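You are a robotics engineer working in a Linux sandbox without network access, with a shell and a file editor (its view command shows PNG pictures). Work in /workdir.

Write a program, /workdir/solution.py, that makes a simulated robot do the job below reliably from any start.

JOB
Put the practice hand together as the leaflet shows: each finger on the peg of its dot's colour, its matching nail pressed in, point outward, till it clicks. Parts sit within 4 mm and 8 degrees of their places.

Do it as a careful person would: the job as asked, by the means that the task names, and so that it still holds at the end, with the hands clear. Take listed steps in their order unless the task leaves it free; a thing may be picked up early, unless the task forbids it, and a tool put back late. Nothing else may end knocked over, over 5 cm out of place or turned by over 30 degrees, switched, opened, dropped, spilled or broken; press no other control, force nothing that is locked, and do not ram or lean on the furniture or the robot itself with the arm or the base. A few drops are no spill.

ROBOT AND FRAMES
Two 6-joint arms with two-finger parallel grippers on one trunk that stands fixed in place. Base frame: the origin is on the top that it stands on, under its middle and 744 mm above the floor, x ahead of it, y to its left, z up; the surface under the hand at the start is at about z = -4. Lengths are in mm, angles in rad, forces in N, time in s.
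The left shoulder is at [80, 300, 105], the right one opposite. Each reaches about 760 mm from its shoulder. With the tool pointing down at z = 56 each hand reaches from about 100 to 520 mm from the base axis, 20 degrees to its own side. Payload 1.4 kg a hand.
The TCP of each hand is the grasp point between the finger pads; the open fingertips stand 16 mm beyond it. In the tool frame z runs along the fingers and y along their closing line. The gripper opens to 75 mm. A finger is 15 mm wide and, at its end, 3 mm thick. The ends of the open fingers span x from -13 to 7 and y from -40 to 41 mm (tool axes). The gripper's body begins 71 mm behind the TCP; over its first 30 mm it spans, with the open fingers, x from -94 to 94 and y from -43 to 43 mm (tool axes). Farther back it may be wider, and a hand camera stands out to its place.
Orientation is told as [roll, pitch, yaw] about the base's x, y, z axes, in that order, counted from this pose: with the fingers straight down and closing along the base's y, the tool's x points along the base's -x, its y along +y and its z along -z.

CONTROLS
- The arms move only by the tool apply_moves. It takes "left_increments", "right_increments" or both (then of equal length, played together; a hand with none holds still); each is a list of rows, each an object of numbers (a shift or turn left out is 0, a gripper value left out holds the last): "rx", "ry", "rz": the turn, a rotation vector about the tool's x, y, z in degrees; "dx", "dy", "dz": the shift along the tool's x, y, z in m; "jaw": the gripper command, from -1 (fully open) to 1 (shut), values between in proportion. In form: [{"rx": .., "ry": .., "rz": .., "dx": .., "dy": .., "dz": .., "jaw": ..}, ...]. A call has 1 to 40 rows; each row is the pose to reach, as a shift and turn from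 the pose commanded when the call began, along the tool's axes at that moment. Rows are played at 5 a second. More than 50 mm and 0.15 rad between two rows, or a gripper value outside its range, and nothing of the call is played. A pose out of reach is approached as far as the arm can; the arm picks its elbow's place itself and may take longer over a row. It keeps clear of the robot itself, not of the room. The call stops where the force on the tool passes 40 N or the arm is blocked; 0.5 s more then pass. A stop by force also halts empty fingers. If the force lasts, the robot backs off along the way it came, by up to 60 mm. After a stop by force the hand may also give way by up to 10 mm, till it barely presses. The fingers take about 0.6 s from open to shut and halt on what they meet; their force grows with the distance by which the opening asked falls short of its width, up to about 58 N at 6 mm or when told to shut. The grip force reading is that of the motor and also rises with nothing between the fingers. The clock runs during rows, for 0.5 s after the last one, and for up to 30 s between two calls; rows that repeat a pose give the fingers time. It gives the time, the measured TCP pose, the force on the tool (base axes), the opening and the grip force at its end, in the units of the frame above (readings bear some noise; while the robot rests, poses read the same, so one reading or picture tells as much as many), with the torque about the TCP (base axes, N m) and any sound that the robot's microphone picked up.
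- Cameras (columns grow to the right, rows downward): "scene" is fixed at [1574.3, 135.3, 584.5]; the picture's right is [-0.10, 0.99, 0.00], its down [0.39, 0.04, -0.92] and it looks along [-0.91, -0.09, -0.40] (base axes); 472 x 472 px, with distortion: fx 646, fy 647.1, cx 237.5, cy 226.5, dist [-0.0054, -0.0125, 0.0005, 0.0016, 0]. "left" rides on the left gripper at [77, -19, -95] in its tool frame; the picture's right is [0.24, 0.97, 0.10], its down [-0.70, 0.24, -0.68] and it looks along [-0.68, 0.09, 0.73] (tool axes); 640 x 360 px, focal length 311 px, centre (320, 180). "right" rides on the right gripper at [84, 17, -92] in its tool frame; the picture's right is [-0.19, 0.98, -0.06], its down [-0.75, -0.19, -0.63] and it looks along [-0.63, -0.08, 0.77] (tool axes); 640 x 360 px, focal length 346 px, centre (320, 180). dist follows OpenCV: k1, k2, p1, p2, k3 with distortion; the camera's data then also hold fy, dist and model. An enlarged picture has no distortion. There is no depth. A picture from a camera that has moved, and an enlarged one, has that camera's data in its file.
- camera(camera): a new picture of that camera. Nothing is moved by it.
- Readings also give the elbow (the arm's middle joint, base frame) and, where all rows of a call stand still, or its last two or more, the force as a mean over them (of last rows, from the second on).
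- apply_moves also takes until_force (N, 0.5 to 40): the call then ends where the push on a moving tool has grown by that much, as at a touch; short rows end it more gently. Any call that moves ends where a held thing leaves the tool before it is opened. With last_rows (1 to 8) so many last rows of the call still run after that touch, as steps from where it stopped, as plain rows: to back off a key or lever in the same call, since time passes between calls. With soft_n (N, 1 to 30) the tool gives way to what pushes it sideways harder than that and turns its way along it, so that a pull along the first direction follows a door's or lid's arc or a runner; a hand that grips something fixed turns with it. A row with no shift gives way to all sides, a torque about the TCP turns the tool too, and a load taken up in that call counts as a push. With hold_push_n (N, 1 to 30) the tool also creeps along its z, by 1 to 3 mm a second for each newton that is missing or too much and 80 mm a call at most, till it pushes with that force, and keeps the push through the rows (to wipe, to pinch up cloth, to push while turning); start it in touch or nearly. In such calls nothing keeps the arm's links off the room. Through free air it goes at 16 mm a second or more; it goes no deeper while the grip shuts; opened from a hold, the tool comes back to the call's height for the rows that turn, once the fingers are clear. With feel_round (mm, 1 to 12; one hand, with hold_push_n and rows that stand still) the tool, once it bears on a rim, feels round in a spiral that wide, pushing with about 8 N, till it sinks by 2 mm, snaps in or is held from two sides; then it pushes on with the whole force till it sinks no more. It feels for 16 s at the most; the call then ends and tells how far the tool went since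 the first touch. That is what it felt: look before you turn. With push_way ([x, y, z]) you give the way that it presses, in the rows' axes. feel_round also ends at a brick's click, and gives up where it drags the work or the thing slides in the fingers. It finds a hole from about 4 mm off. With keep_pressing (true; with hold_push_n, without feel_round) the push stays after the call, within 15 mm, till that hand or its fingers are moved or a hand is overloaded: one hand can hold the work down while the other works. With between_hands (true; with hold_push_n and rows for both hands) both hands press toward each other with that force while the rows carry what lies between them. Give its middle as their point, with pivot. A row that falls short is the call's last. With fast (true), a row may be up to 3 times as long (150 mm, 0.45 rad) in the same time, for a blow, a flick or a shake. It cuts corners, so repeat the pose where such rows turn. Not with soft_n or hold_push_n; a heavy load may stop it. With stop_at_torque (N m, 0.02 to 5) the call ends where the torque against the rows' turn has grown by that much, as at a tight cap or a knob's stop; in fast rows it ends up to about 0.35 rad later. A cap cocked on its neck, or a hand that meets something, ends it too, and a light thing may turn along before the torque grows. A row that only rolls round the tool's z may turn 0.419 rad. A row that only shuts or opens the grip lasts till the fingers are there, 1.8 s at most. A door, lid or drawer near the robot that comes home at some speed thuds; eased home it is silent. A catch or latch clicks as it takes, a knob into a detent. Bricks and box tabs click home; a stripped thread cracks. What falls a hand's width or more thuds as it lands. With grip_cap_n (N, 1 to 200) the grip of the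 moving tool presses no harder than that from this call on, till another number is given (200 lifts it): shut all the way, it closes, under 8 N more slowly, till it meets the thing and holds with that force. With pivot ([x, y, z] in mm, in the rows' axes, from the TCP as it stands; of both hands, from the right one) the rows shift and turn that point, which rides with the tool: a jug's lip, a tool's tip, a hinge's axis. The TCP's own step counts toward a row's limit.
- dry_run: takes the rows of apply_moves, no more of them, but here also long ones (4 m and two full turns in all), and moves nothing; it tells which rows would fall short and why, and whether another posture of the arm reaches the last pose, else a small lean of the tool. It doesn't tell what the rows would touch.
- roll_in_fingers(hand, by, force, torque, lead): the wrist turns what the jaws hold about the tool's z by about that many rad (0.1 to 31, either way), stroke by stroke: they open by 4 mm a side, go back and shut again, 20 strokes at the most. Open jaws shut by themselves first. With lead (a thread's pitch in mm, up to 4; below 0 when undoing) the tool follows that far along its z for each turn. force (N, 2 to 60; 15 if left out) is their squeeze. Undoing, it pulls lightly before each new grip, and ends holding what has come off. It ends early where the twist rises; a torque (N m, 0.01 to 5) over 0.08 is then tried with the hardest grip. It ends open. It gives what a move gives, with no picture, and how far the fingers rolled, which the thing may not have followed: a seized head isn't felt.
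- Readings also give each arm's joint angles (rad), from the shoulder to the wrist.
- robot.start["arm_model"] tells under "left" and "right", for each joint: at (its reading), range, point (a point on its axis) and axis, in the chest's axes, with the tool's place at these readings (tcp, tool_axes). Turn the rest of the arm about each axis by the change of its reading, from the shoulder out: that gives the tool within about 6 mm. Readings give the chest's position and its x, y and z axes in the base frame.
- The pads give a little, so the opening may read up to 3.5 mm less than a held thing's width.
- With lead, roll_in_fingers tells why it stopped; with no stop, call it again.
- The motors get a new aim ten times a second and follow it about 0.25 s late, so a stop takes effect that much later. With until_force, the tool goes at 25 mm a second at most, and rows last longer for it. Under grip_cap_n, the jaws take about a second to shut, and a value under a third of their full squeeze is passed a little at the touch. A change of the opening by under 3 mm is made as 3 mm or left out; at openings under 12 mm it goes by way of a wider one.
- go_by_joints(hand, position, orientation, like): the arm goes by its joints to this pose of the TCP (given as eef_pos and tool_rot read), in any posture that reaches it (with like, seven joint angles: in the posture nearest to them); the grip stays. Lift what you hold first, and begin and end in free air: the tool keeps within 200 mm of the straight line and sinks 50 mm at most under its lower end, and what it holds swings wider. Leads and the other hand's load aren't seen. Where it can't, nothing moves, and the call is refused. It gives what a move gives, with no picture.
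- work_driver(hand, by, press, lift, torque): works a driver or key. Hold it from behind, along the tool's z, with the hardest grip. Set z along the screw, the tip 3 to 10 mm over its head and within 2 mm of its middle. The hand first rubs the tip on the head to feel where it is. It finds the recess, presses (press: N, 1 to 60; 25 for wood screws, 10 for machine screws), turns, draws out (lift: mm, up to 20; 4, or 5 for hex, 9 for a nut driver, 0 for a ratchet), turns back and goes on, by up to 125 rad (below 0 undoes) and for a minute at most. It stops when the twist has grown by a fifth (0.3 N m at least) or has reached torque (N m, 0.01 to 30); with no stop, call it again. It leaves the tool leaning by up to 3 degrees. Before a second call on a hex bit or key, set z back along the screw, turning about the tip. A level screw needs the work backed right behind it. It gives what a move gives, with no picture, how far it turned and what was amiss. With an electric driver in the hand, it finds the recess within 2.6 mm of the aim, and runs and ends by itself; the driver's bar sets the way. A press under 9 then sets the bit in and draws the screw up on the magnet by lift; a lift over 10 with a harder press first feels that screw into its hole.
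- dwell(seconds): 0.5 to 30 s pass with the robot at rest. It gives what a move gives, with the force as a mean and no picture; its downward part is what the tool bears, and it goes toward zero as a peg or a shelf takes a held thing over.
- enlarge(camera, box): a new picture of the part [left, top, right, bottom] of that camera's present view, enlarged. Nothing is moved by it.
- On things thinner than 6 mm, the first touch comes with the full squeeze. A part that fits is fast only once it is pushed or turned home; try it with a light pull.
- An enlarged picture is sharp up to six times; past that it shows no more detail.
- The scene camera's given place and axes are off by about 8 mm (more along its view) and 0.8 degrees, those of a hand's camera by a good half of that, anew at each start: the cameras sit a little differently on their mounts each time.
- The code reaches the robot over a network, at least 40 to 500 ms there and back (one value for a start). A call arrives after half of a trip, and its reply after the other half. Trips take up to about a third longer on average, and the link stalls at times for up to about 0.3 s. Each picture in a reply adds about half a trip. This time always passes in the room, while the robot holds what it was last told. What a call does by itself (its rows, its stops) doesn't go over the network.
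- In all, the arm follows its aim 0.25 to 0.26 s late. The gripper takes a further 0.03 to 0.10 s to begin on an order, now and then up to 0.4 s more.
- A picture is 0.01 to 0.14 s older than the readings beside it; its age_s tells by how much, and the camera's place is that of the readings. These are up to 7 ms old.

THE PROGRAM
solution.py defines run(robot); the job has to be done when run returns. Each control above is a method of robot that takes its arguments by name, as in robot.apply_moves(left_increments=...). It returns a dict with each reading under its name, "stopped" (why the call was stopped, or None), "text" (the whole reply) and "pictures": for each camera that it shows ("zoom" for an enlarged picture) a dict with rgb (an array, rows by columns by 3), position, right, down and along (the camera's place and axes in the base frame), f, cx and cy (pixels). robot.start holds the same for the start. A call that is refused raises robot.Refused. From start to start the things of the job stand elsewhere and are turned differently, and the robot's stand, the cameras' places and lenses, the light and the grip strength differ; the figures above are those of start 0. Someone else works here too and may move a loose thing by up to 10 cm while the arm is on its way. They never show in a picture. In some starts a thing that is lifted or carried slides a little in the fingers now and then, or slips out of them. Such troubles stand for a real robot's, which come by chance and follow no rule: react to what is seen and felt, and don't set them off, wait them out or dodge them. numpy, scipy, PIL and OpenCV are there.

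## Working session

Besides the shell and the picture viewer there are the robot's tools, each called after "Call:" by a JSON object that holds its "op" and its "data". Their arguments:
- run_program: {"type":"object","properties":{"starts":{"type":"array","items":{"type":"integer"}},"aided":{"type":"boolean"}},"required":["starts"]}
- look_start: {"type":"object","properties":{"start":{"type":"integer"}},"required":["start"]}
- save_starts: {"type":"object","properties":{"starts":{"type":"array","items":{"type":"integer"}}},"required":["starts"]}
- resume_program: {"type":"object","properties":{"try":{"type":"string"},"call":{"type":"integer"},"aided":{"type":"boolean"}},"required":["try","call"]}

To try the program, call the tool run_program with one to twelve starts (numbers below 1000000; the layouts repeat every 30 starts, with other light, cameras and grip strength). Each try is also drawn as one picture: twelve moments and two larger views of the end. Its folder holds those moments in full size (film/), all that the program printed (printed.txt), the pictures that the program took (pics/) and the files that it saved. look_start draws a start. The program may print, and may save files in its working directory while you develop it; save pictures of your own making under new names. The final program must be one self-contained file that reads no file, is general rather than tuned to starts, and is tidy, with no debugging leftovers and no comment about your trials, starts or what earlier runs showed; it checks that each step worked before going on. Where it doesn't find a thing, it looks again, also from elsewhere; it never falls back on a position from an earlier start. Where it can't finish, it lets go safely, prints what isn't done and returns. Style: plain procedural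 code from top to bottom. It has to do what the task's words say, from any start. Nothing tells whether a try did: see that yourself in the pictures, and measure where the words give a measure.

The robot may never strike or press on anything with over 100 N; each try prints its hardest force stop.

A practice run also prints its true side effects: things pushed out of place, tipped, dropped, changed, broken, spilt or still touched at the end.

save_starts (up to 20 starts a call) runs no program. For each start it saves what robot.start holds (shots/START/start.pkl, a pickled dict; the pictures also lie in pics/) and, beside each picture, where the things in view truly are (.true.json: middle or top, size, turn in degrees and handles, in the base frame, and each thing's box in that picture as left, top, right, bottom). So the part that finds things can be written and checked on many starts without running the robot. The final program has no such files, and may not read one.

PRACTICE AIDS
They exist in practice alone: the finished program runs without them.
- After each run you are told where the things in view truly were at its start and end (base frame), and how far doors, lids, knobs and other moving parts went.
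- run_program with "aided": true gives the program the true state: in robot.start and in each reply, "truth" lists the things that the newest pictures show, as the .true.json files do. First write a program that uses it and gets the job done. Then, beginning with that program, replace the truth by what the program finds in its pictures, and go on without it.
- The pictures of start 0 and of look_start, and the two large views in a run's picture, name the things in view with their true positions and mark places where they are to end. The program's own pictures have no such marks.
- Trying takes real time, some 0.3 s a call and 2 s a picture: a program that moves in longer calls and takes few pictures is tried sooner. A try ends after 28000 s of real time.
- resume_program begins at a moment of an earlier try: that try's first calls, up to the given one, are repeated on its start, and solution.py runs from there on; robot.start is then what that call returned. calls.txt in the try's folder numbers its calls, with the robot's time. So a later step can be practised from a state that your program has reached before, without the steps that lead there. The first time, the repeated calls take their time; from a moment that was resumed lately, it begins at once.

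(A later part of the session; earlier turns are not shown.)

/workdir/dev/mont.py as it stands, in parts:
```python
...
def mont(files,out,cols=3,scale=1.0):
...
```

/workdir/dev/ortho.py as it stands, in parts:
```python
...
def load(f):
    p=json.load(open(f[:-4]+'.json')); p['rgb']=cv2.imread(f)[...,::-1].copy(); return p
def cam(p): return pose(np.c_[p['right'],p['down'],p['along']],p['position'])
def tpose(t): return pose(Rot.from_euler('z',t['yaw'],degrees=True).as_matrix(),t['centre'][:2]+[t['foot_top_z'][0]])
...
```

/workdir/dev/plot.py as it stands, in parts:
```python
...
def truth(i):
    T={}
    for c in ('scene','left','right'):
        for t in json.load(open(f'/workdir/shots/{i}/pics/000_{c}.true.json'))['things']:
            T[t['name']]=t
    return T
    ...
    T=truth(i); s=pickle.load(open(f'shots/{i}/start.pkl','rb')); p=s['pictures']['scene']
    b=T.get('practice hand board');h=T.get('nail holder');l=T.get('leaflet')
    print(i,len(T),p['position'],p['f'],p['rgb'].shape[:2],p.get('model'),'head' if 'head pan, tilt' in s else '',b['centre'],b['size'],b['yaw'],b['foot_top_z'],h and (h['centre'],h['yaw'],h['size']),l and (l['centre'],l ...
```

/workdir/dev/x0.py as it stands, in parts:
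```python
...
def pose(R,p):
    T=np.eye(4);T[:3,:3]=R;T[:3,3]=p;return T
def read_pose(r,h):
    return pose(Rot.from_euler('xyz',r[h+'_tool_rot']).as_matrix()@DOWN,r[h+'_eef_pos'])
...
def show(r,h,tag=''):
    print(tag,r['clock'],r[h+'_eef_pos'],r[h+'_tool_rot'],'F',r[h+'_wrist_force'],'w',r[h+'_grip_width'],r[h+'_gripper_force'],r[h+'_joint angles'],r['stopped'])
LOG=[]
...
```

View /workdir/pics/m.png

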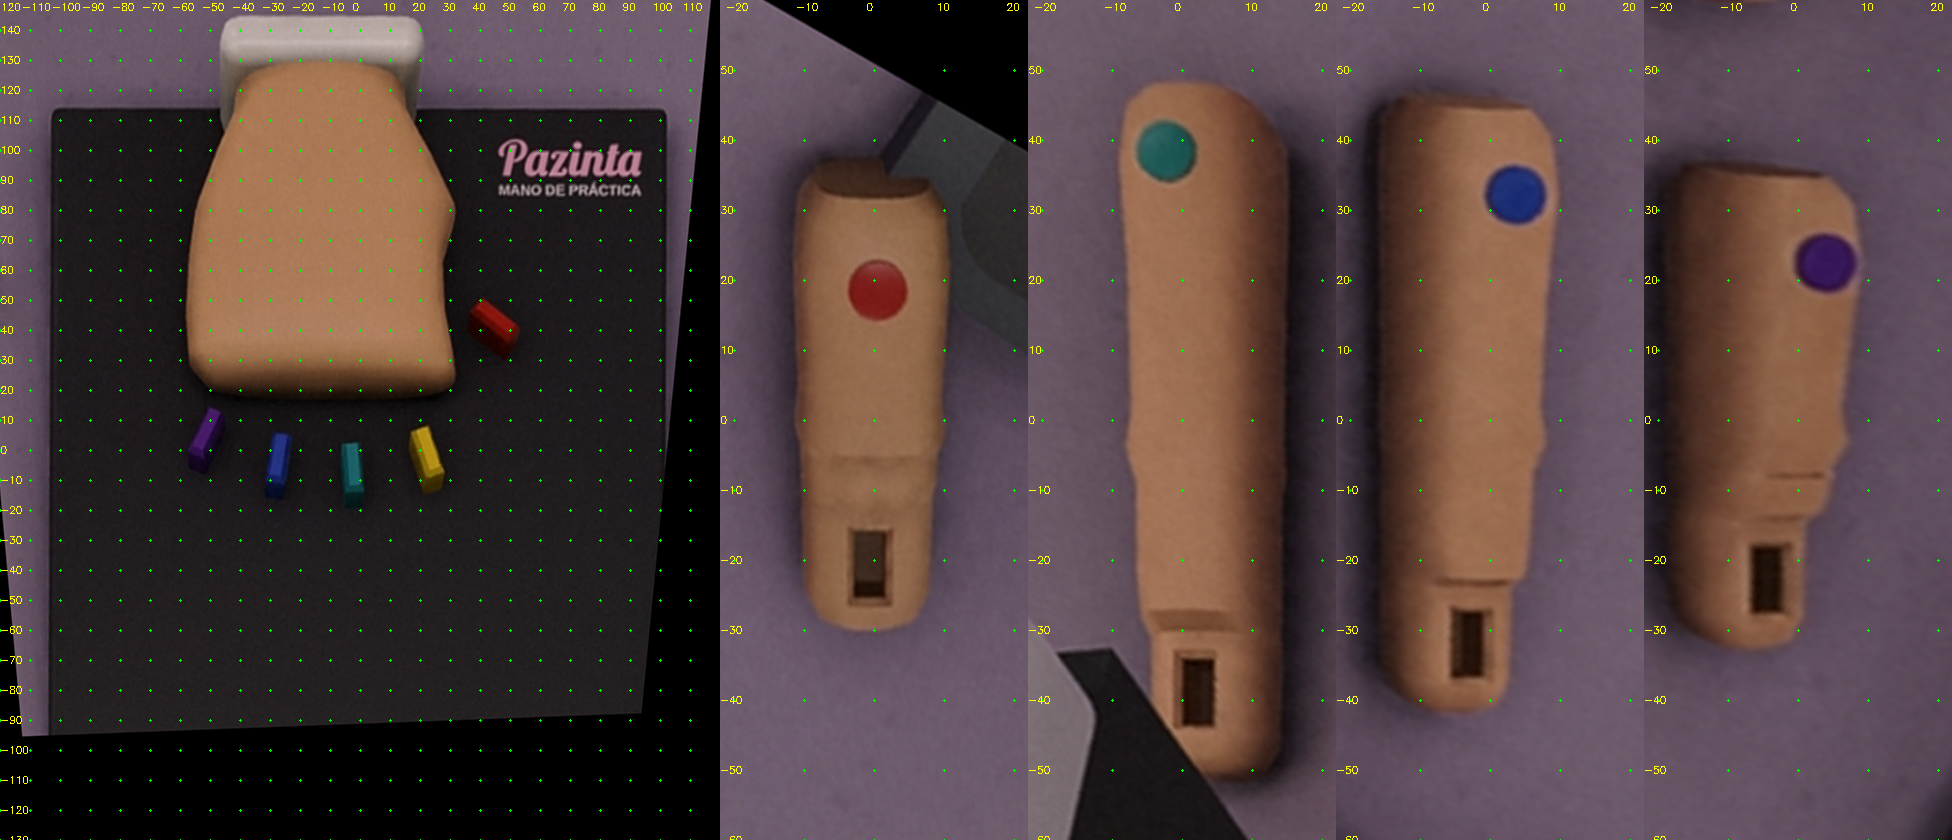

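View /workdir/pics/m2.png

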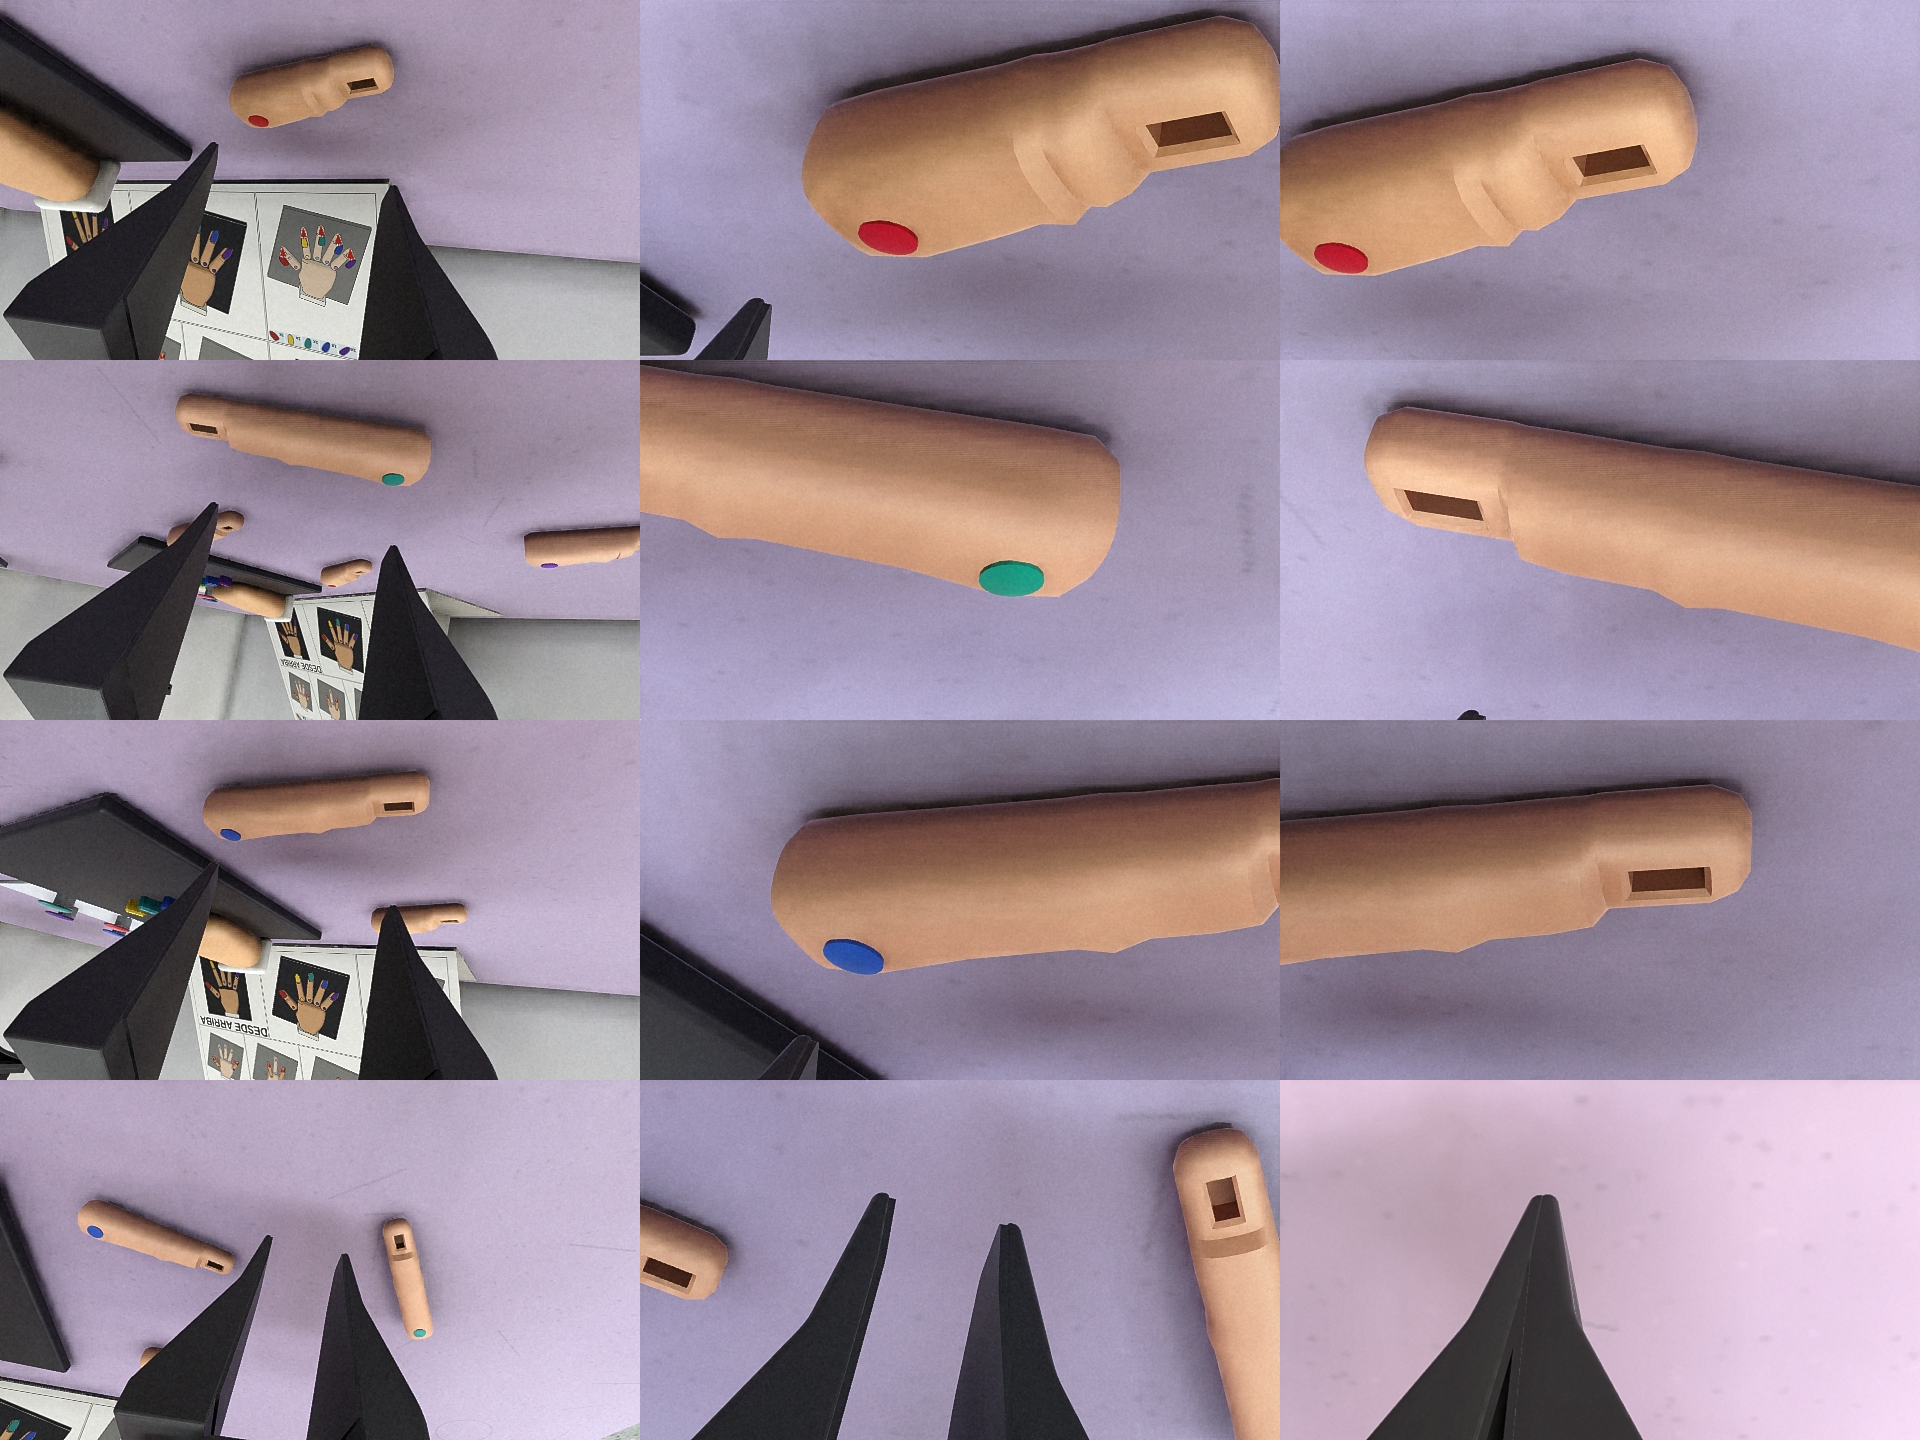

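```bash
cd /workdir; cat > dev/edge.py <<'E'
import numpy as np, cv2
from scipy.spatial import ConvexHull
from scipy.spatial.transform import Rotation as Rot
STUFF = {'table':(170,145,185),'black':(45,45,48),'jaw':(35,35,36),'skin':(210,150,110),'slot':(80,45,25),'grey':(185,185,185),'white':(220,215,210),
         'red':(190,25,30),'yellow':(220,175,25),'teal':(25,150,135),'blue':(35,70,190),'purple':(95,35,160)}
NAMES=list(STUFF)
def tones(rgb):
    v=np.log(np.asarray(rgb,np.float32)+14)
    return np.stack([(v[...,0]-v[...,2])*0.707,(v[...,0]+v[...,2]-2*v[...,1])*0.408,v.mean(-1)*0.6],-1)
TONE=tones([STUFF[n] for n in NAMES])
def piece(v,stuff,weight=1.0,lead=0.0):
    v=np.asarray(v,float); eq=np.unique(ConvexHull(v).equations.round(5),axis=0)
    return dict(v=v,faces=eq,stuff=NAMES.index(stuff),weight=weight,lead=lead)
def pixels(pic,c):
    return c[...,:2]/np.maximum(c[...,2:],1.0)*pic['f']+[pic['cx']-0.5,pic['cy']-0.5]
def outline(pic,things,step=4.0,gap=2.5):
    """things: list of (pieces, 4x4 part->camera incl. scale)"""
    H,W=pic['rgb'].shape[:2]; seen=[]; rows=[]
    for t,(pieces,M) in enumerate(things):
        for k,p in enumerate(pieces):
            c=p['v']@M[:3,:3].T+M[:3,3]
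            if c[:,2].max()<15: continue
            uv=pixels(pic,c); lo,hi=uv.min(0),uv.max(0)
            if hi[0]<0 or hi[1]<0 or lo[0]>W or lo[1]>H: continue
            seen.append((t,p,np.linalg.inv(M),lo,hi))
            if p['weight']==0: continue
            i=cv2.convexHull(uv.astype(np.float32),returnPoints=False)[:,0]; j=np.roll(i,-1)
            d=uv[j]-uv[i]; L=np.linalg.norm(d,axis=1)+1e-9; Le=np.where((c[i,2]>10)&(c[j,2]>10),L,0); cum=np.r_[0,np.cumsum(Le)]
            s=np.arange(step/2,cum[-1],step); e=np.searchsorted(cum,s,side='right')-1; a=(s-cum[e])/L[e]
            u=uv[i[e]]+a[:,None]*d[e]; n=np.c_[d[e,1],-d[e,0]]/L[e,None]
            a=a*c[i[e],2]/(a*c[i[e],2]+(1-a)*c[j[e],2])
            z=c[i[e],2]*(1-a)+c[j[e],2]*a
            r=np.c_[u,n,z,a,i[e],j[e],np.tile([t,k,p['stuff'],p['weight']],(len(s),1))]
            rows.append(r[(u[:,0]>4)&(u[:,0]<W-5)&(u[:,1]>4)&(u[:,1]<H-5)])
    r=np.vstack(rows) if rows else np.zeros((0,12))
    probe=np.vstack([r[:,:2]-1.5*r[:,2:4],r[:,:2]+0.3*r[:,2:4],r[:,:2]+gap*r[:,2:4]])
    ray=np.c_[(probe-[pic['cx']-0.5,pic['cy']-0.5])/pic['f'],np.ones(len(probe))]
    depth=np.full(len(probe),1e5); stuff=np.zeros(len(probe),int); owner=np.full(len(probe),-1)
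    for t,p,Mi,lo,hi in seen:
        m=np.flatnonzero(((probe>=lo)&(probe<=hi)).all(1))
        if not len(m): continue
        den=ray[m]@(p['faces'][:,:3]@Mi[:3,:3]).T; at=-(p['faces']@Mi[:,3])/np.where(den==0,1e-12,den)
        near=np.where(den<0,at,0).max(1); far=np.where(den>=0,at,1e9).min(1)
        hit=(near<far)&(near-p['lead']<depth[m]); m=m[hit]
        depth[m]=near[hit]-p['lead']; stuff[m]=p['stuff']; owner[m]=t
    depth,stuff,owner=(x.reshape(3,-1) for x in (depth,stuff,owner))
    ok=(owner[0]==r[:,8])&(stuff[0]==r[:,10])&(stuff[1]!=stuff[0])&(stuff[1]==stuff[2])
    return r[ok],stuff[2][ok]
def edges(pic,r,out,reach):
    if 'tone' not in pic:
        pic['soft']=cv2.GaussianBlur(pic['rgb'].astype(np.float32),(0,0),0.8); pic['tone']=tones(pic['soft'])
    reach=int(reach); s=np.arange(-reach-4,reach+5,dtype=np.float32)
    mx=(r[:,0:1]+s*r[:,2:3]).astype(np.float32); my=(r[:,1:2]+s*r[:,3:4]).astype(np.float32)
    prof=cv2.remap(pic['tone'],mx,my,cv2.INTER_LINEAR,borderMode=cv2.BORDER_REPLICATE)
    rgb=cv2.remap(pic['soft'],mx,my,cv2.INTER_LINEAR,borderMode=cv2.BORDER_REPLICATE)
    d=TONE[r[:,10].astype(int)]-TONE[out]; size=np.linalg.norm(d,axis=1)
    g=np.einsum('nsk,nk->ns',prof,d/size[:,None]**2)
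    fall=(g[:,1:-7]+g[:,2:-6]+g[:,3:-5]-g[:,5:-3]-g[:,6:-2]-g[:,7:-1])/3
    k=np.argmax(fall*(1-0.4*(s[4:-4]/reach)**2),1); N=np.arange(len(r)); strength=fall[N,k]
    w=rgb[N[:,None],k[:,None]+np.arange(9)]
    e=w[:,1:3].mean(1)-w[:,6:8].mean(1); h=np.einsum('nsk,nk->ns',w,e)
    sl=h[:,:-2]-h[:,2:]; m=np.argmax(sl[:,1:-1],1)+1
    a,b,c=sl[N,m-1],sl[N,m],sl[N,m+1]
    off=k-reach+m-3+np.clip(0.5*(a-c)/np.minimum(a-2*b+c,-1e-6),-1,1)
    good=(strength>0.2)&(size>0.25)&(k>0)&(k<2*reach)
    return off,np.where(good,np.minimum(strength/0.5,1),0),size>0.25
E
cat > dev/shapes.py <<'E'
import numpy as np
COL=['red','yellow','teal','blue','purple']
def ring(y,w,lo,hi,p=2.6,n=20,x=0.0):
    a=np.arange(n)*2*np.pi/n; c,s=np.cos(a),np.sin(a)
    return np.c_[x+w*np.sign(c)*np.abs(c)**(2/p),np.full(n,y),(lo+hi)/2+(hi-lo)/2*np.sign(s)*np.abs(s)**(2/p)]
def slab(levels):
    return np.array([(i*x,j*y,z) for x,y,z in levels for i in(-1,1) for j in(-1,1)],float)
def rbox(x,y,z0,z1,r):
    d=np.array([(1,0,0),(0,1,0),(0,0,1),(1,1,0),(1,0,1),(0,1,1),(1,1,1)],float); d/=np.linalg.norm(d,axis=1)[:,None]
    return np.vstack([(np.array([x-r,y-r,(z1-z0)/2-r])+r*d)*[i,j,k]+[0,0,(z0+z1)/2] for i in(-1,1) for j in(-1,1) for k in(-1,1)])
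def place(v,x,y,yaw,z=0):
    a=np.radians(yaw); return v@np.array([[np.cos(a),np.sin(a),0],[-np.sin(a),np.cos(a),0],[0,0,1]])+[x,y,z]
def loft(R): return [np.vstack(R[i:i+2]) for i in range(len(R)-1)]
# name: (value, sigma)
P0=dict(
 plate=([103,115,8,1.5],[.001,.03,1,.5]),
 pegs=([[45,41,52],[23,-3,15],[-1,-8,3],[-25,-5,-9],[-49,4,-23]],[3,3,5]),
 peg=([3,8,6,8,1.2,1.2],1),
 palm=([[20,38,8,22,-12],[28,44,8,30,-12],[50,43,8,38,-13],[70,42,8,42,-11],[90,32,8,45,-12],[103,28,8,46,-12]],[4,4,2,4,3]),
 cuff=([-11,107,33,8,52,4],[2,2,2,2,.1,1]),
 flen=([63,81,93,86,67],.02), fwid=([10.5,9,9.25,8.75,8],.05), knuckle=([34,43,50,46,35],3),
 root=([[0,.72,2.5,16],[4,.96,0,19.3],[12,1,0,19.7],[26,.95,0,18.3]],[[.01,.1,2,2],[1,.05,.5,1],[3,.001,.05,.2],[4,.05,.1,1]]),
 mid=([[-5,.93,0,17.3],[0,.98,0,18],[4,.9,0,16.3]],[[2,.05,.1,1],[.01,.05,.1,1],[2,.05,.1,1]]),
 tip=([[20,.88,0,15.8],[17,.86,0,13],[6,.84,0,13],[2,.68,1.5,12],[0,.35,4,10]],[[1.5,.05,.1,1],[1.5,.05,.1,1],[1.5,.05,.5,1],[1,.1,1.5,1.5],[.01,.15,2,2]]),
 fp=([2.8],.5), dot=([12,4.2,19.9,19.2],[1,.3,.15,.3]), slot=([9,2.2,4.7,12.3],[1,.3,.5,1]),
 nwid=([8.55,7.4,7.5,7.2,6.55],.08),
 nail=([[15,.55,5,7],[13,.85,5,8.3],[9,1,5,9.2],[1,1,5,9.3],[-7,.85,5,8.8],[-12.5,.55,5,7.6],[-15,.22,5,6.3]],[[.01,.15,.5,1],[1,.1,.5,1],[2,.03,.3,.5],[2,.03,.3,.1],[2,.1,.5,1],[1,.15,.7,1],[.01,.15,1,1]]),
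 np_=([2.6],.6),
 seats=([[-23.35,-4.5],[-23.35,67.5],[-23.35,-76.5],[23.35,31.5],[23.35,-40.5]],.1),
 hold=([45,97.5,3,0.8,13],[.03,.03,1,.3,.1]), ped=([7.5,4.2,7,18],[1,1,1,.1]),
 jaw=([[16,-7,1,0,1.5],[14,-9,3,0,2.6],[0,-20,7,.5,6],[-30,-55,5,2,20],[-50,-70,3,3,28],[-72,-75,-20,3,28]],[[.01,3,3,.3,1],[1,3,3,.3,1],[6,6,4,1,3],[8,15,8,2,6],[8,15,8,2,8],[3,15,10,3,8]]),
)
def board(P):
    a=P['plate']; g=P['peg']; z=a[2]
    out=[(rbox(a[0],a[1],0,z,a[3]),'black',.4,0)]
    for c,(x,y,yaw) in zip(COL,P['pegs']):
        out.append((place(slab([(g[0],g[1],z),(g[0],g[1],z+g[2]),(g[0]-g[4],g[1]-g[5],z+g[3])]),x,y,yaw),c,1,0))
    out+=[(v,'skin',.15,0) for v in loft([ring(y,w,lo,hi,3,20,x) for y,w,lo,hi,x in P['palm']])]
    c=P['cuff']; out.append((rbox(c[2],c[3],z,c[4],c[5])+[c[0],c[1],0],'white',.1,0))
    return out
def finger(P,i):
    L=P['flen'][i]; W=P['fwid'][i]
    rows=[r for r in P['root']]+[r+[P['knuckle'][i],0,0,0] for r in P['mid']]+[np.r_[L-r[0],r[1:]] for r in P['tip']]
    out=[(v,'skin',.6,0) for v in loft([ring(L/2-y,w*W,lo,hi,P['fp'][0]) for y,w,lo,hi in rows])]
    d=P['dot']; a=np.arange(20)*np.pi/10
    out.append((np.vstack([np.c_[d[1]*np.cos(a),L/2-d[0]+d[1]*np.sin(a),a*0+z] for z in d[2:]]),COL[i],1,2))
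    s=P['slot']; out.append((slab([(s[1],s[2],s[3]),(s[1],s[2],s[3]-.02)])+[0,s[0]-L/2,0],'slot',.6,3))
    return out
def nail(P,i):
    return [(np.vstack([ring(y,w*P['nwid'][i],lo,hi,P['np_'][0],16) for y,w,lo,hi in P['nail']]),COL[i],1,0)]
def holder(P):
    h=P['hold']; q=P['ped']; out=[(rbox(h[0],h[1],0,h[2],h[3]),'grey',.3,0)]
    for i,(x,y) in enumerate(P['seats']):
        out.append((slab([(q[1],q[2],h[2]),(q[1],q[2],q[3])])+[x,y+q[0],0],'grey',0,0))
        v,c,w,l=nail(P,i)[0]; out.append((v+[x,y,h[4]],c,w,l))
    return out
def jaws(P,width):
    out=[]
    for s in (-1,1):
        R=[np.array([(x0,yi,z),(x1,yi,z),(x0,yo,z),(x1,yo,z)]) for z,x0,x1,yi,yo in P['jaw']]
        out+=[((v+[0,width/2,0])*[1,s,1],'jaw',1,0) for v in loft(R)]
    return out
E
cat > dev/off.py <<'E'
from ortho import *
from edge import *
import shapes as S, os
import scipy.sparse as sp
np.set_printoptions(precision=2,suppress=True,linewidth=200)
def twist(d): return pose(Rot.from_rotvec(d[3:]).as_matrix(),d[:3])
def loadP():
    P={k:np.array(v[0],float) for k,v in S.P0.items()}
    if os.path.exists('/workdir/dev/P.pkl'):
        for k,v in pickle.load(open('/workdir/dev/P.pkl','rb')).items():
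            if k in P and P[k].shape==v.shape: P[k]=v
    return P
def saveP(P): pickle.dump(P,open('/workdir/dev/P.pkl','wb'))
def build(fn,P,mute=False): return [piece(v,c,0 if mute else w,l) for v,c,w,l in fn(P)]
def bundle(views,objs,P,free,sched,step=5,draw=None):
    """views: dict(C0,C,sig(6),pivot,pics,objs(list of keys),mask(list of (fn,M cam))); objs: key->dict(fn,T0,T,sig,s)"""
    idx={};n=0
    for k in free: idx[k]=n; n+=P[k].size
    ns=n
    for k in objs: idx['o',k]=n; n+=6
    for k in range(len(views)): idx['v',k]=n; n+=6
    for reach in sched:
        for o in objs.values():
            raw=o['fn'](P); o['pieces']=[piece(*x) for x in raw]; o['V']=np.vstack([x[0] for x in raw]); o['off']=np.cumsum([0]+[len(x[0]) for x in raw]); o['dV']=[];o['dI']=[]
            for k in free:
                for j in range(P[k].size):
                    P[k].flat[j]+=1e-4; d=(np.vstack([x[0] for x in o['fn'](P)])-o['V'])/1e-4; P[k].flat[j]-=1e-4
                    if np.abs(d).max()>1e-6: o['dV'].append(d); o['dI'].append(idx[k]+j)
            o['dV']=np.array(o['dV']).reshape(-1,len(o['V']),3)
        H=np.zeros((n,n)); g=np.zeros(n); allr=[]
        for vi,v in enumerate(views):
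            Ci=np.linalg.inv(v['C']); v['res']=[]
            if 'mp' not in v: v['mp']=[(build(fn,P,True),M) for fn,M in v.get('mask',[])]
            things=[(objs[k]['pieces'],Ci@objs[k]['T']@np.diag([objs[k]['s']]*3+[1])) for k in v['objs']]+v['mp']
            for pic in v['pics']:
                r,out=outline(pic,things,step)
                pic['dr']=None
                if not len(r): continue
                zoom=pic['f']/320; R=max(3,reach*zoom)
                off,w,_=edges(pic,r,out,R)
                sg=np.hypot(0.5,0.1*pic['f']/r[:,4]); c=np.maximum(sg*1.5,R*0.35 if reach>2 else 0)
                w=w*r[:,11]**2/sg**2/(1+(off/c)**2)**2*0.1
                pic['dr']=(r,off,w)
                for t,k in enumerate(v['objs']):
                    m=(r[:,8]==t)&(w>0)
                    if not m.any(): continue
                    o=objs[k]; q=r[m]; i=o['off'][q[:,9].astype(int)]+q[:,6].astype(int); j=o['off'][q[:,9].astype(int)]+q[:,7].astype(int); a=q[:,5:6]
                    X=(o['V'][i]*(1-a)+o['V'][j]*a)*o['s']; M=Ci@o['T']; cc=X@M[:3,:3].T+M[:3,3]
                    gc=pic['f']/cc[:,2:]*np.c_[q[:,2:4],-(q[:,2:4]*cc[:,:2]).sum(1)/cc[:,2]]; go=gc@M[:3,:3]
                    Js=np.einsum('pnk,nk->np',o['dV'][:,i]*(1-a)+o['dV'][:,j]*a,go)*o['s']
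                    J=np.c_[Js,go,np.cross(X,go),-gc,-np.cross(cc,gc)]
                    I=np.r_[o['dI'],idx['o',k]+np.arange(6),idx['v',vi]+np.arange(6)].astype(int)
                    ww=w[m]*np.where((X[:,2]<4.5)&(out[m]==0)&(q[:,10]!=2),0.15,1)
                    H[np.ix_(I,I)]+=J.T@(J*ww[:,None]); g[I]+=J.T@(ww*off[m]); v['res'].append(off[m]*cc[:,2]/pic['f'])
            v['res']=np.concatenate(v['res']) if v['res'] else np.zeros(1); allr.append(v['res'])
        for k in free:
            sg=np.broadcast_to(np.array(S.P0[k][1],float),P[k].shape).ravel(); I=idx[k]+np.arange(P[k].size)
            H[I,I]+=1/sg**2; g[I]+=(np.array(S.P0[k][0],float)-P[k]).ravel()/sg**2
        for key,T,T0,sg,piv in [(('o',k),o['T'],o['T0'],o['sig'],np.zeros(3)) for k,o in objs.items()]+[(('v',k),v['C'],v['C0'],v['sig'],v['pivot']) for k,v in enumerate(views)]:
            D=np.linalg.inv(T)@T0; e=np.r_[D[:3,:3]@piv+D[:3,3]-piv,Rot.from_matrix(D[:3,:3]).as_rotvec()]; I=idx[key]+np.arange(6)
            J=np.eye(6); J[:3,3:]=np.cross(np.eye(3),piv).T; J/=np.array(sg)[:,None]
            H[np.ix_(I,I)]+=J.T@J; g[I]+=J.T@(e/sg)
        d=np.linalg.solve(H,g)
        for k in free: P[k]+=d[idx[k]:idx[k]+P[k].size].reshape(P[k].shape)
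        for k,o in objs.items(): o['T']=o['T']@twist(d[idx['o',k]:][:6])
        for k,v in enumerate(views): v['C']=v['C']@twist(d[idx['v',k]:][:6])
    a=np.abs(np.concatenate(allr)); print('reach',reach,'n',len(a),'med mm %.3f'%np.median(a),'p90 %.3f'%np.percentile(a,90))
    return {k:np.sqrt(np.diag(np.linalg.inv(H)))[idx[k]:idx[k]+P[k].size].reshape(P[k].shape) for k in free}
def drawn(pic):
    im=pic['rgb'][...,::-1].copy()
    if pic.get('dr') is None: return im
    r,off,w=pic['dr']
    for q,o,ww in zip(r,off,w):
        c=(0,0,255) if ww==0 else (0,255,0) if abs(o)<1.5 else (255,255,0)
        cv2.line(im,(int(round(q[0])),int(round(q[1]))),(int(round(q[0]+o*q[2]*(ww>0))),int(round(q[1]+o*q[3]*(ww>0)))),c,1)
    return im
FN=dict(zip(S.COL,['practice thumb','practice index finger','practice middle finger','practice ring finger','practice little finger']))
def scale_of(T):
    b=T['practice hand board']['size']; return (b[0]+b[1]+T['nail holder']['size'][1])/631
def world(T):
    s=scale_of(T); sig=[.3,.3,.3,1e-4,1e-4,.005]; O={}
    def add(k,fn,t): O[k]=dict(fn=fn,T=tpose(t),T0=tpose(t),sig=sig,s=s)
    add('board',S.board,T['practice hand board']); add('holder',S.holder,T['nail holder'])
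    for i,c in enumerate(S.COL):
        if FN[c] in T: add(c,lambda P,i=i:S.finger(P,i),T[FN[c]])
    return O
def mkview(e,keys):
    C=cam(e['pics'][0]); h=e['h']; T=read_pose(e['r'],h); M=np.linalg.inv(C)@T; w=e['r'][h+'_grip_width']
    return dict(C=C.copy(),C0=C,sig=[8,8,8,.06,.06,.06],pivot=M[:3,3],pics=e['pics'],objs=keys,mask=[(lambda P:S.jaws(P,w),M)],T=T,h=h,e=e)
E
cat > dev/t.py <<'E'
from off import *
P=loadP()
L=pickle.load(open('runs/007_start2/log.pkl','rb'))
T=truth(2); T['nail holder'].update(centre=[412,-152,0],yaw=-102.4)
O=world(T)
V=[mkview(e,list(O)) for e in L]
for v in V: v['pics']=v['pics'][:1]
import time; t=time.time()
bundle(V,O,P,[],[25,20,15,10,8,5,3]); print(time.time()-t)
pickle.dump([v['C'] for v in V],open('dev/C7.pkl','wb'))
for i,v in enumerate(V[::3]):
    D=v['C']@np.linalg.inv(v['C0']); print(i*3,v['h'],len(v['res']),'%.2f'%np.median(abs(v['res'])),(D@v['T'])[:3,3]-v['T'][:3,3],np.degrees(Rot.from_matrix(D[:3,:3]).as_rotvec()))
mont([drawn(V[i]['pics'][0]) for i in (0,1,5,7,9,24,45,55,79)],'pics/m.png',3,1)
E
python3 dev/t.py
```

```text
reach 3 n 13715 med mm 0.491 p90 1.786
8.825066804885864
0 left 232 0.55 [ 7.61 -8.65 -7.93] [-0.52  3.61 -2.93]
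3 left 322 0.85 [-3.07 -3.5  -4.7 ] [ 1.01  0.34 -1.74]
6 right 281 0.77 [-7.18  1.06 -0.6 ] [ 1.62 -0.71 -0.76]
9 right 6 0.44 [-2.47  3.78 -7.64] [ 0.72 -0.53 -0.52]
12 right 86 0.97 [2.07 3.48 1.64] [0.03 0.64 0.28]
15 right 3 0.38 [-0.36  1.46 -1.7 ] [0.2  0.45 0.54]
18 right 63 0.73 [-1.8   3.44 -1.82] [-0.31  0.6  -1.42]
21 right 6 0.16 [ 5.89 -3.46  4.72] [-0.49 -0.86 -0.29]
24 right 180 0.78 [ 9.29 14.97 -6.6 ] [ 3.77  1.89 -0.24]
27 right 150 0.68 [5.34 0.   4.3 ] [0.69 5.73 0.09]
30 right 6 0.58 [4.87 0.32 1.63] [ 0.3  -0.54 -0.67]
33 right 124 1.12 [-0.92  1.34 -2.78] [ 0.6  -0.32 -0.85]
36 right 42 0.28 [ 4.87  3.93 -0.2 ] [-0.46  0.47  0.41]
39 right 155 0.78 [-2.56  1.94  7.28] [ 0.01  0.65 -1.36]
42 left 308 0.66 [ 4.92 -2.56 -2.2 ] [-1.46 -0.7  -0.85]
45 left 183 0.28 [ 5.55 -0.1  -3.85] [-0.65 -2.4  -5.13]
48 left 257 0.44 [-7.07 -0.85 -1.97] [-0.52  1.01 -2.02]
51 left 169 0.30 [-1.39  0.27 -8.46] [-0.87 -1.24 -1.65]
54 left 374 0.50 [ 5.89 -3.98 -1.48] [-1.85 -2.29 -1.73]
57 left 260 0.60 [-2.    1.34 -0.11] [ 0.16 -1.76 -2.01]
60 left 98 0.44 [-0.64 -6.38  0.4 ] [-2.34  1.83 -1.78]
63 left 264 0.76 [ 5.09 -1.19  1.5 ] [-1.55 -1.37 -2.06]
66 left 264 0.43 [-4.13  4.51 -1.21] [-0.04 -0.06 -2.94]
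69 left 266 0.42 [-3.81 -1.26  3.2 ] [-1.36 -1.69 -1.62]
72 left 81 0.34 [ 0.05  2.15 -0.3 ] [ 2.93 -0.98 -2.03]
75 left 199 0.43 [-1.6  -3.91  0.24] [-0.12  0.02 -1.77]
78 left 211 0.33 [ 1.04  4.16 -2.74] [-1.9  -1.13 -2.57]
81 left 283 0.59 [ 0.3   3.84 -3.32] [-1.64 -1.7  -2.37]
84 right 45 0.25 [2.05 4.53 4.28] [ 0.22 -1.41 -0.9 ]
87 right 45 0.27 [1.83 4.86 4.16] [ 0.19 -1.46 -1.05]
```

View /workdir/pics/m.png

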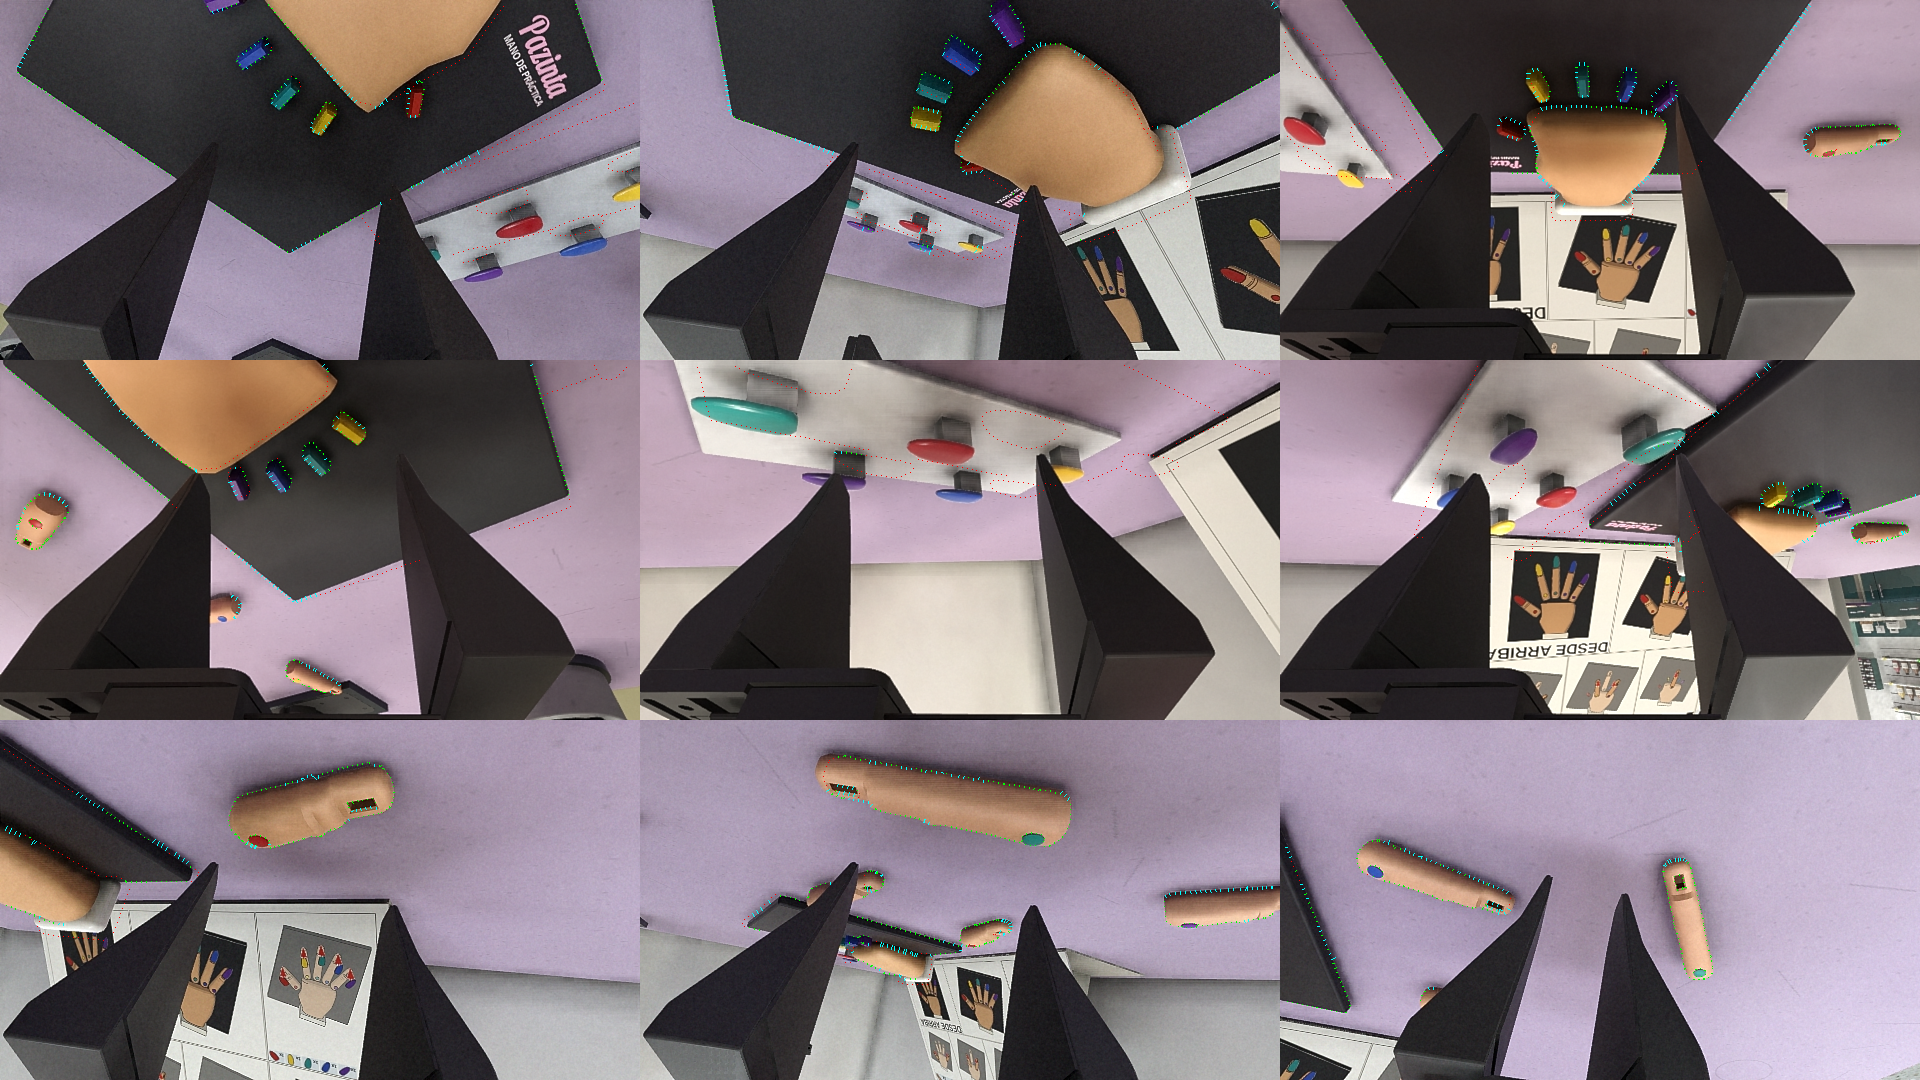

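```bash
cd /workdir; cat > dev/t.py <<'E'
from off import *
P=loadP()
L=pickle.load(open('runs/007_start2/log.pkl','rb'))
T=truth(2); O=world(T); T['nail holder'].update(centre=[412,-152,0],yaw=-102.4); O['holder2']=world(T)['holder']
res={}
for k in ('holder','holder2'):
    V=[mkview(e,[k]) for e in L[8:42]]
    for v in V: v['pics']=v['pics'][:1]
    bundle(V,{k:O[k]},P,[],[30,25,20,15,10,8,5,3]); print(k,[int((abs(v['res'])<1).sum()) for v in V])
E
python3 dev/t.py
```

```text
reach 3 n 2397 med mm 0.161 p90 0.661
holder [145, 121, 134, 75, 122, 142, 94, 117, 116, 46, 72, 127, 119, 84, 99, 132, 14, 31, 22, 1, 1, 49, 50, 79, 60, 59, 13, 1, 1, 1, 9, 53, 87, 1]
reach 3 n 856 med mm 0.268 p90 0.889
holder2 [3, 14, 2, 6, 4, 25, 5, 3, 18, 2, 3, 8, 1, 5, 11, 2, 13, 16, 26, 67, 4, 6, 5, 7, 8, 7, 54, 70, 40, 84, 23, 54, 100, 97]
```

```bash
cd /workdir; cat > dev/t.py <<'E'
from off import *
P=loadP()
L=pickle.load(open('runs/007_start2/log.pkl','rb'))
T=truth(2); O=world(T); base=[k for k in O if k!='holder']; T['nail holder'].update(centre=[412,-152,0],yaw=-102.4); O['holder2']=world(T)['holder']
ids=[i for i in range(len(L)) if not 24<=i<37 and not 77<=i<=80 and i<83]
V=[mkview(L[i],base+['holder' if i<24 else 'holder2']) for i in ids]
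for v in V: v['pics']=v['pics'][:1]
bundle(V,O,P,[],[25,20,15,10,8])
free=[k for k in P if k not in('jaw','ped')]
bundle(V,O,P,free,[10,10,8,8,6,5,4,3])
for v in V: v['pics']=v['e']['pics']
sd=bundle(V,O,P,free,[4,3,3,2,2,1.5,1.5,1,1])
for k in free: print(k,P[k].round(2).tolist(),'sd',sd[k].max().round(2))
saveP(P)
pickle.dump([(v['h'],v['T'],v['C0'],v['C'],len(v['res'])) for v in V],open('dev/C7.pkl','wb'))
print([(i,len(v['res']),round(np.median(abs(v['res'])),2).item()) for i,v in zip(ids,V)])
mont([drawn(V[ids.index(i)]['pics'][k]) for i,k in ((0,0),(0,2),(5,1),(7,0),(9,1),(11,1),(45,1),(55,2),(65,1))],'pics/m.png',3,1)
E
time python3 dev/t.py
```

```text
reach 8 n 14644 med mm 0.543 p90 2.834
reach 3 n 14618 med mm 0.166 p90 1.206
reach 1 n 36020 med mm 0.068 p90 0.675
plate [103.0, 115.0, 10.71, 2.29] sd 0.31
pegs [[44.32, 36.93, 52.05], [22.36, -6.57, 19.07], [-2.2, -11.79, 5.02], [-26.8, -8.76, -9.05], [-50.47, -0.44, -25.15]] sd 0.45
peg [3.05, 8.05, 8.98, 11.04, 1.14, 1.11] sd 0.09
palm [[16.65, 37.91, 7.9, 22.01, -11.9], [26.91, 44.85, 7.98, 29.63, -13.2], [49.64, 41.67, 8.13, 39.32, -14.66], [69.65, 41.34, 8.15, 42.98, -11.86], [89.99, 32.02, 8.01, 45.33, -12.2], [103.01, 28.02, 8.0, 46.27, -12.04]] sd 3.85
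cuff [-11.01, 107.02, 33.0, 7.98, 52.0, 4.0] sd 1.97
flen [63.0, 81.0, 93.0, 86.0, 67.0] sd 0.02
fwid [10.52, 9.06, 9.28, 8.82, 8.02] sd 0.03
knuckle [34.97, 44.51, 50.43, 46.91, 37.15] sd 0.37
root [[-0.0, 0.77, 1.38, 16.42], [3.47, 0.98, -0.35, 19.03], [11.76, 1.0, -0.0, 19.95], [25.5, 0.98, 0.0, 18.0]] sd 0.48
mid [[-4.93, 0.95, 0.01, 17.14], [0.0, 1.0, 0.0, 17.71], [3.96, 0.92, 0.0, 16.13]] sd 0.39
tip [[19.73, 0.9, -0.01, 14.81], [17.61, 0.88, -0.01, 11.46], [3.64, 0.84, -0.2, 11.41], [0.16, 0.65, 0.67, 10.46], [-0.0, 0.44, 4.32, 10.4]] sd 1.95
fp [3.1] sd 0.06
dot [11.21, 4.14, 20.04, 19.42] sd 0.09
slot [9.13, 2.3, 4.77, 10.52] sd 0.11
nwid [8.62, 7.37, 7.5, 7.17, 6.5] sd 0.06
nail [[15.0, 0.5, 5.14, 7.97], [13.32, 0.83, 4.88, 8.76], [9.38, 0.99, 4.88, 9.1], [-0.68, 0.99, 4.81, 9.26], [-7.67, 0.82, 4.78, 8.66], [-12.75, 0.51, 4.96, 7.96], [-15.0, 0.2, 5.56, 6.79]] sd 0.3
np_ [2.94] sd 0.15
seats [[-23.36, -4.49], [-23.35, 67.49], [-23.4, -76.52], [23.36, 31.51], [23.4, -40.46]] sd 0.09
hold [45.0, 97.5, 2.79, 0.81, 12.94] sd 0.52
[(0, 680, 0.07), (1, 640, 0.04), (2, 809, 0.04), (3, 698, 0.05), (4, 682, 0.07), (5, 756, 0.05), (6, 705, 0.04), (7, 663, 0.07), (8, 314, 0.04), (9, 225, 0.05), (10, 348, 0.05), (11, 256, 0.1), (12, 414, 0.09), (13, 516, 0.16), (14, 294, 0.05), (15, 276, 0.03), (16, 232, 0.07), (17, 158, 0.06), (18, 344, 0.07), (19, 495, 0.25), (20, 313, 0.06), (21, 182, 0.09), (22, 143, 0.13), (23, 234, 0.06), (37, 124, 0.17), (38, 48, 1.0), (39, 155, 0.52), (40, 317, 0.46), (41, 160, 0.37), (42, 799, 0.1), (43, 884, 0.09), (44, 657, 0.07), (45, 823, 0.07), (46, 699, 0.05), (47, 526, 0.05), (48, 796, 0.06), (49, 573, 0.08), (50, 669, 0.05), (51, 604, 0.07), (52, 802, 0.1), (53, 600, 0.05), (54, 898, 0.09), (55, 868, 0.13), (56, 784, 0.06), (57, 736, 0.08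), (58, 640, 0.06), (59, 629, 0.04), (60, 524, 0.05), (61, 628, 0.04), (62, 691, 0.13), (63, 879, 0.08), (64, 749, 0.05), (65, 760, 0.09), (66, 782, 0.07), (67, 605, 0.05), (68, 708, 0.05), (69, 668, 0.08), (70, 729, 0.09), (71, 807, 0.07), (72, 540, 0.05), (73, 574, 0.04), (74, 592, 0.06), (75, 760, 0.05), (76, 334, 0.13), (81, 507, 0.14), (82, 15, 0.08)]
real	0m40.296s
user	0m55.542s
sys	0m1.051s
```

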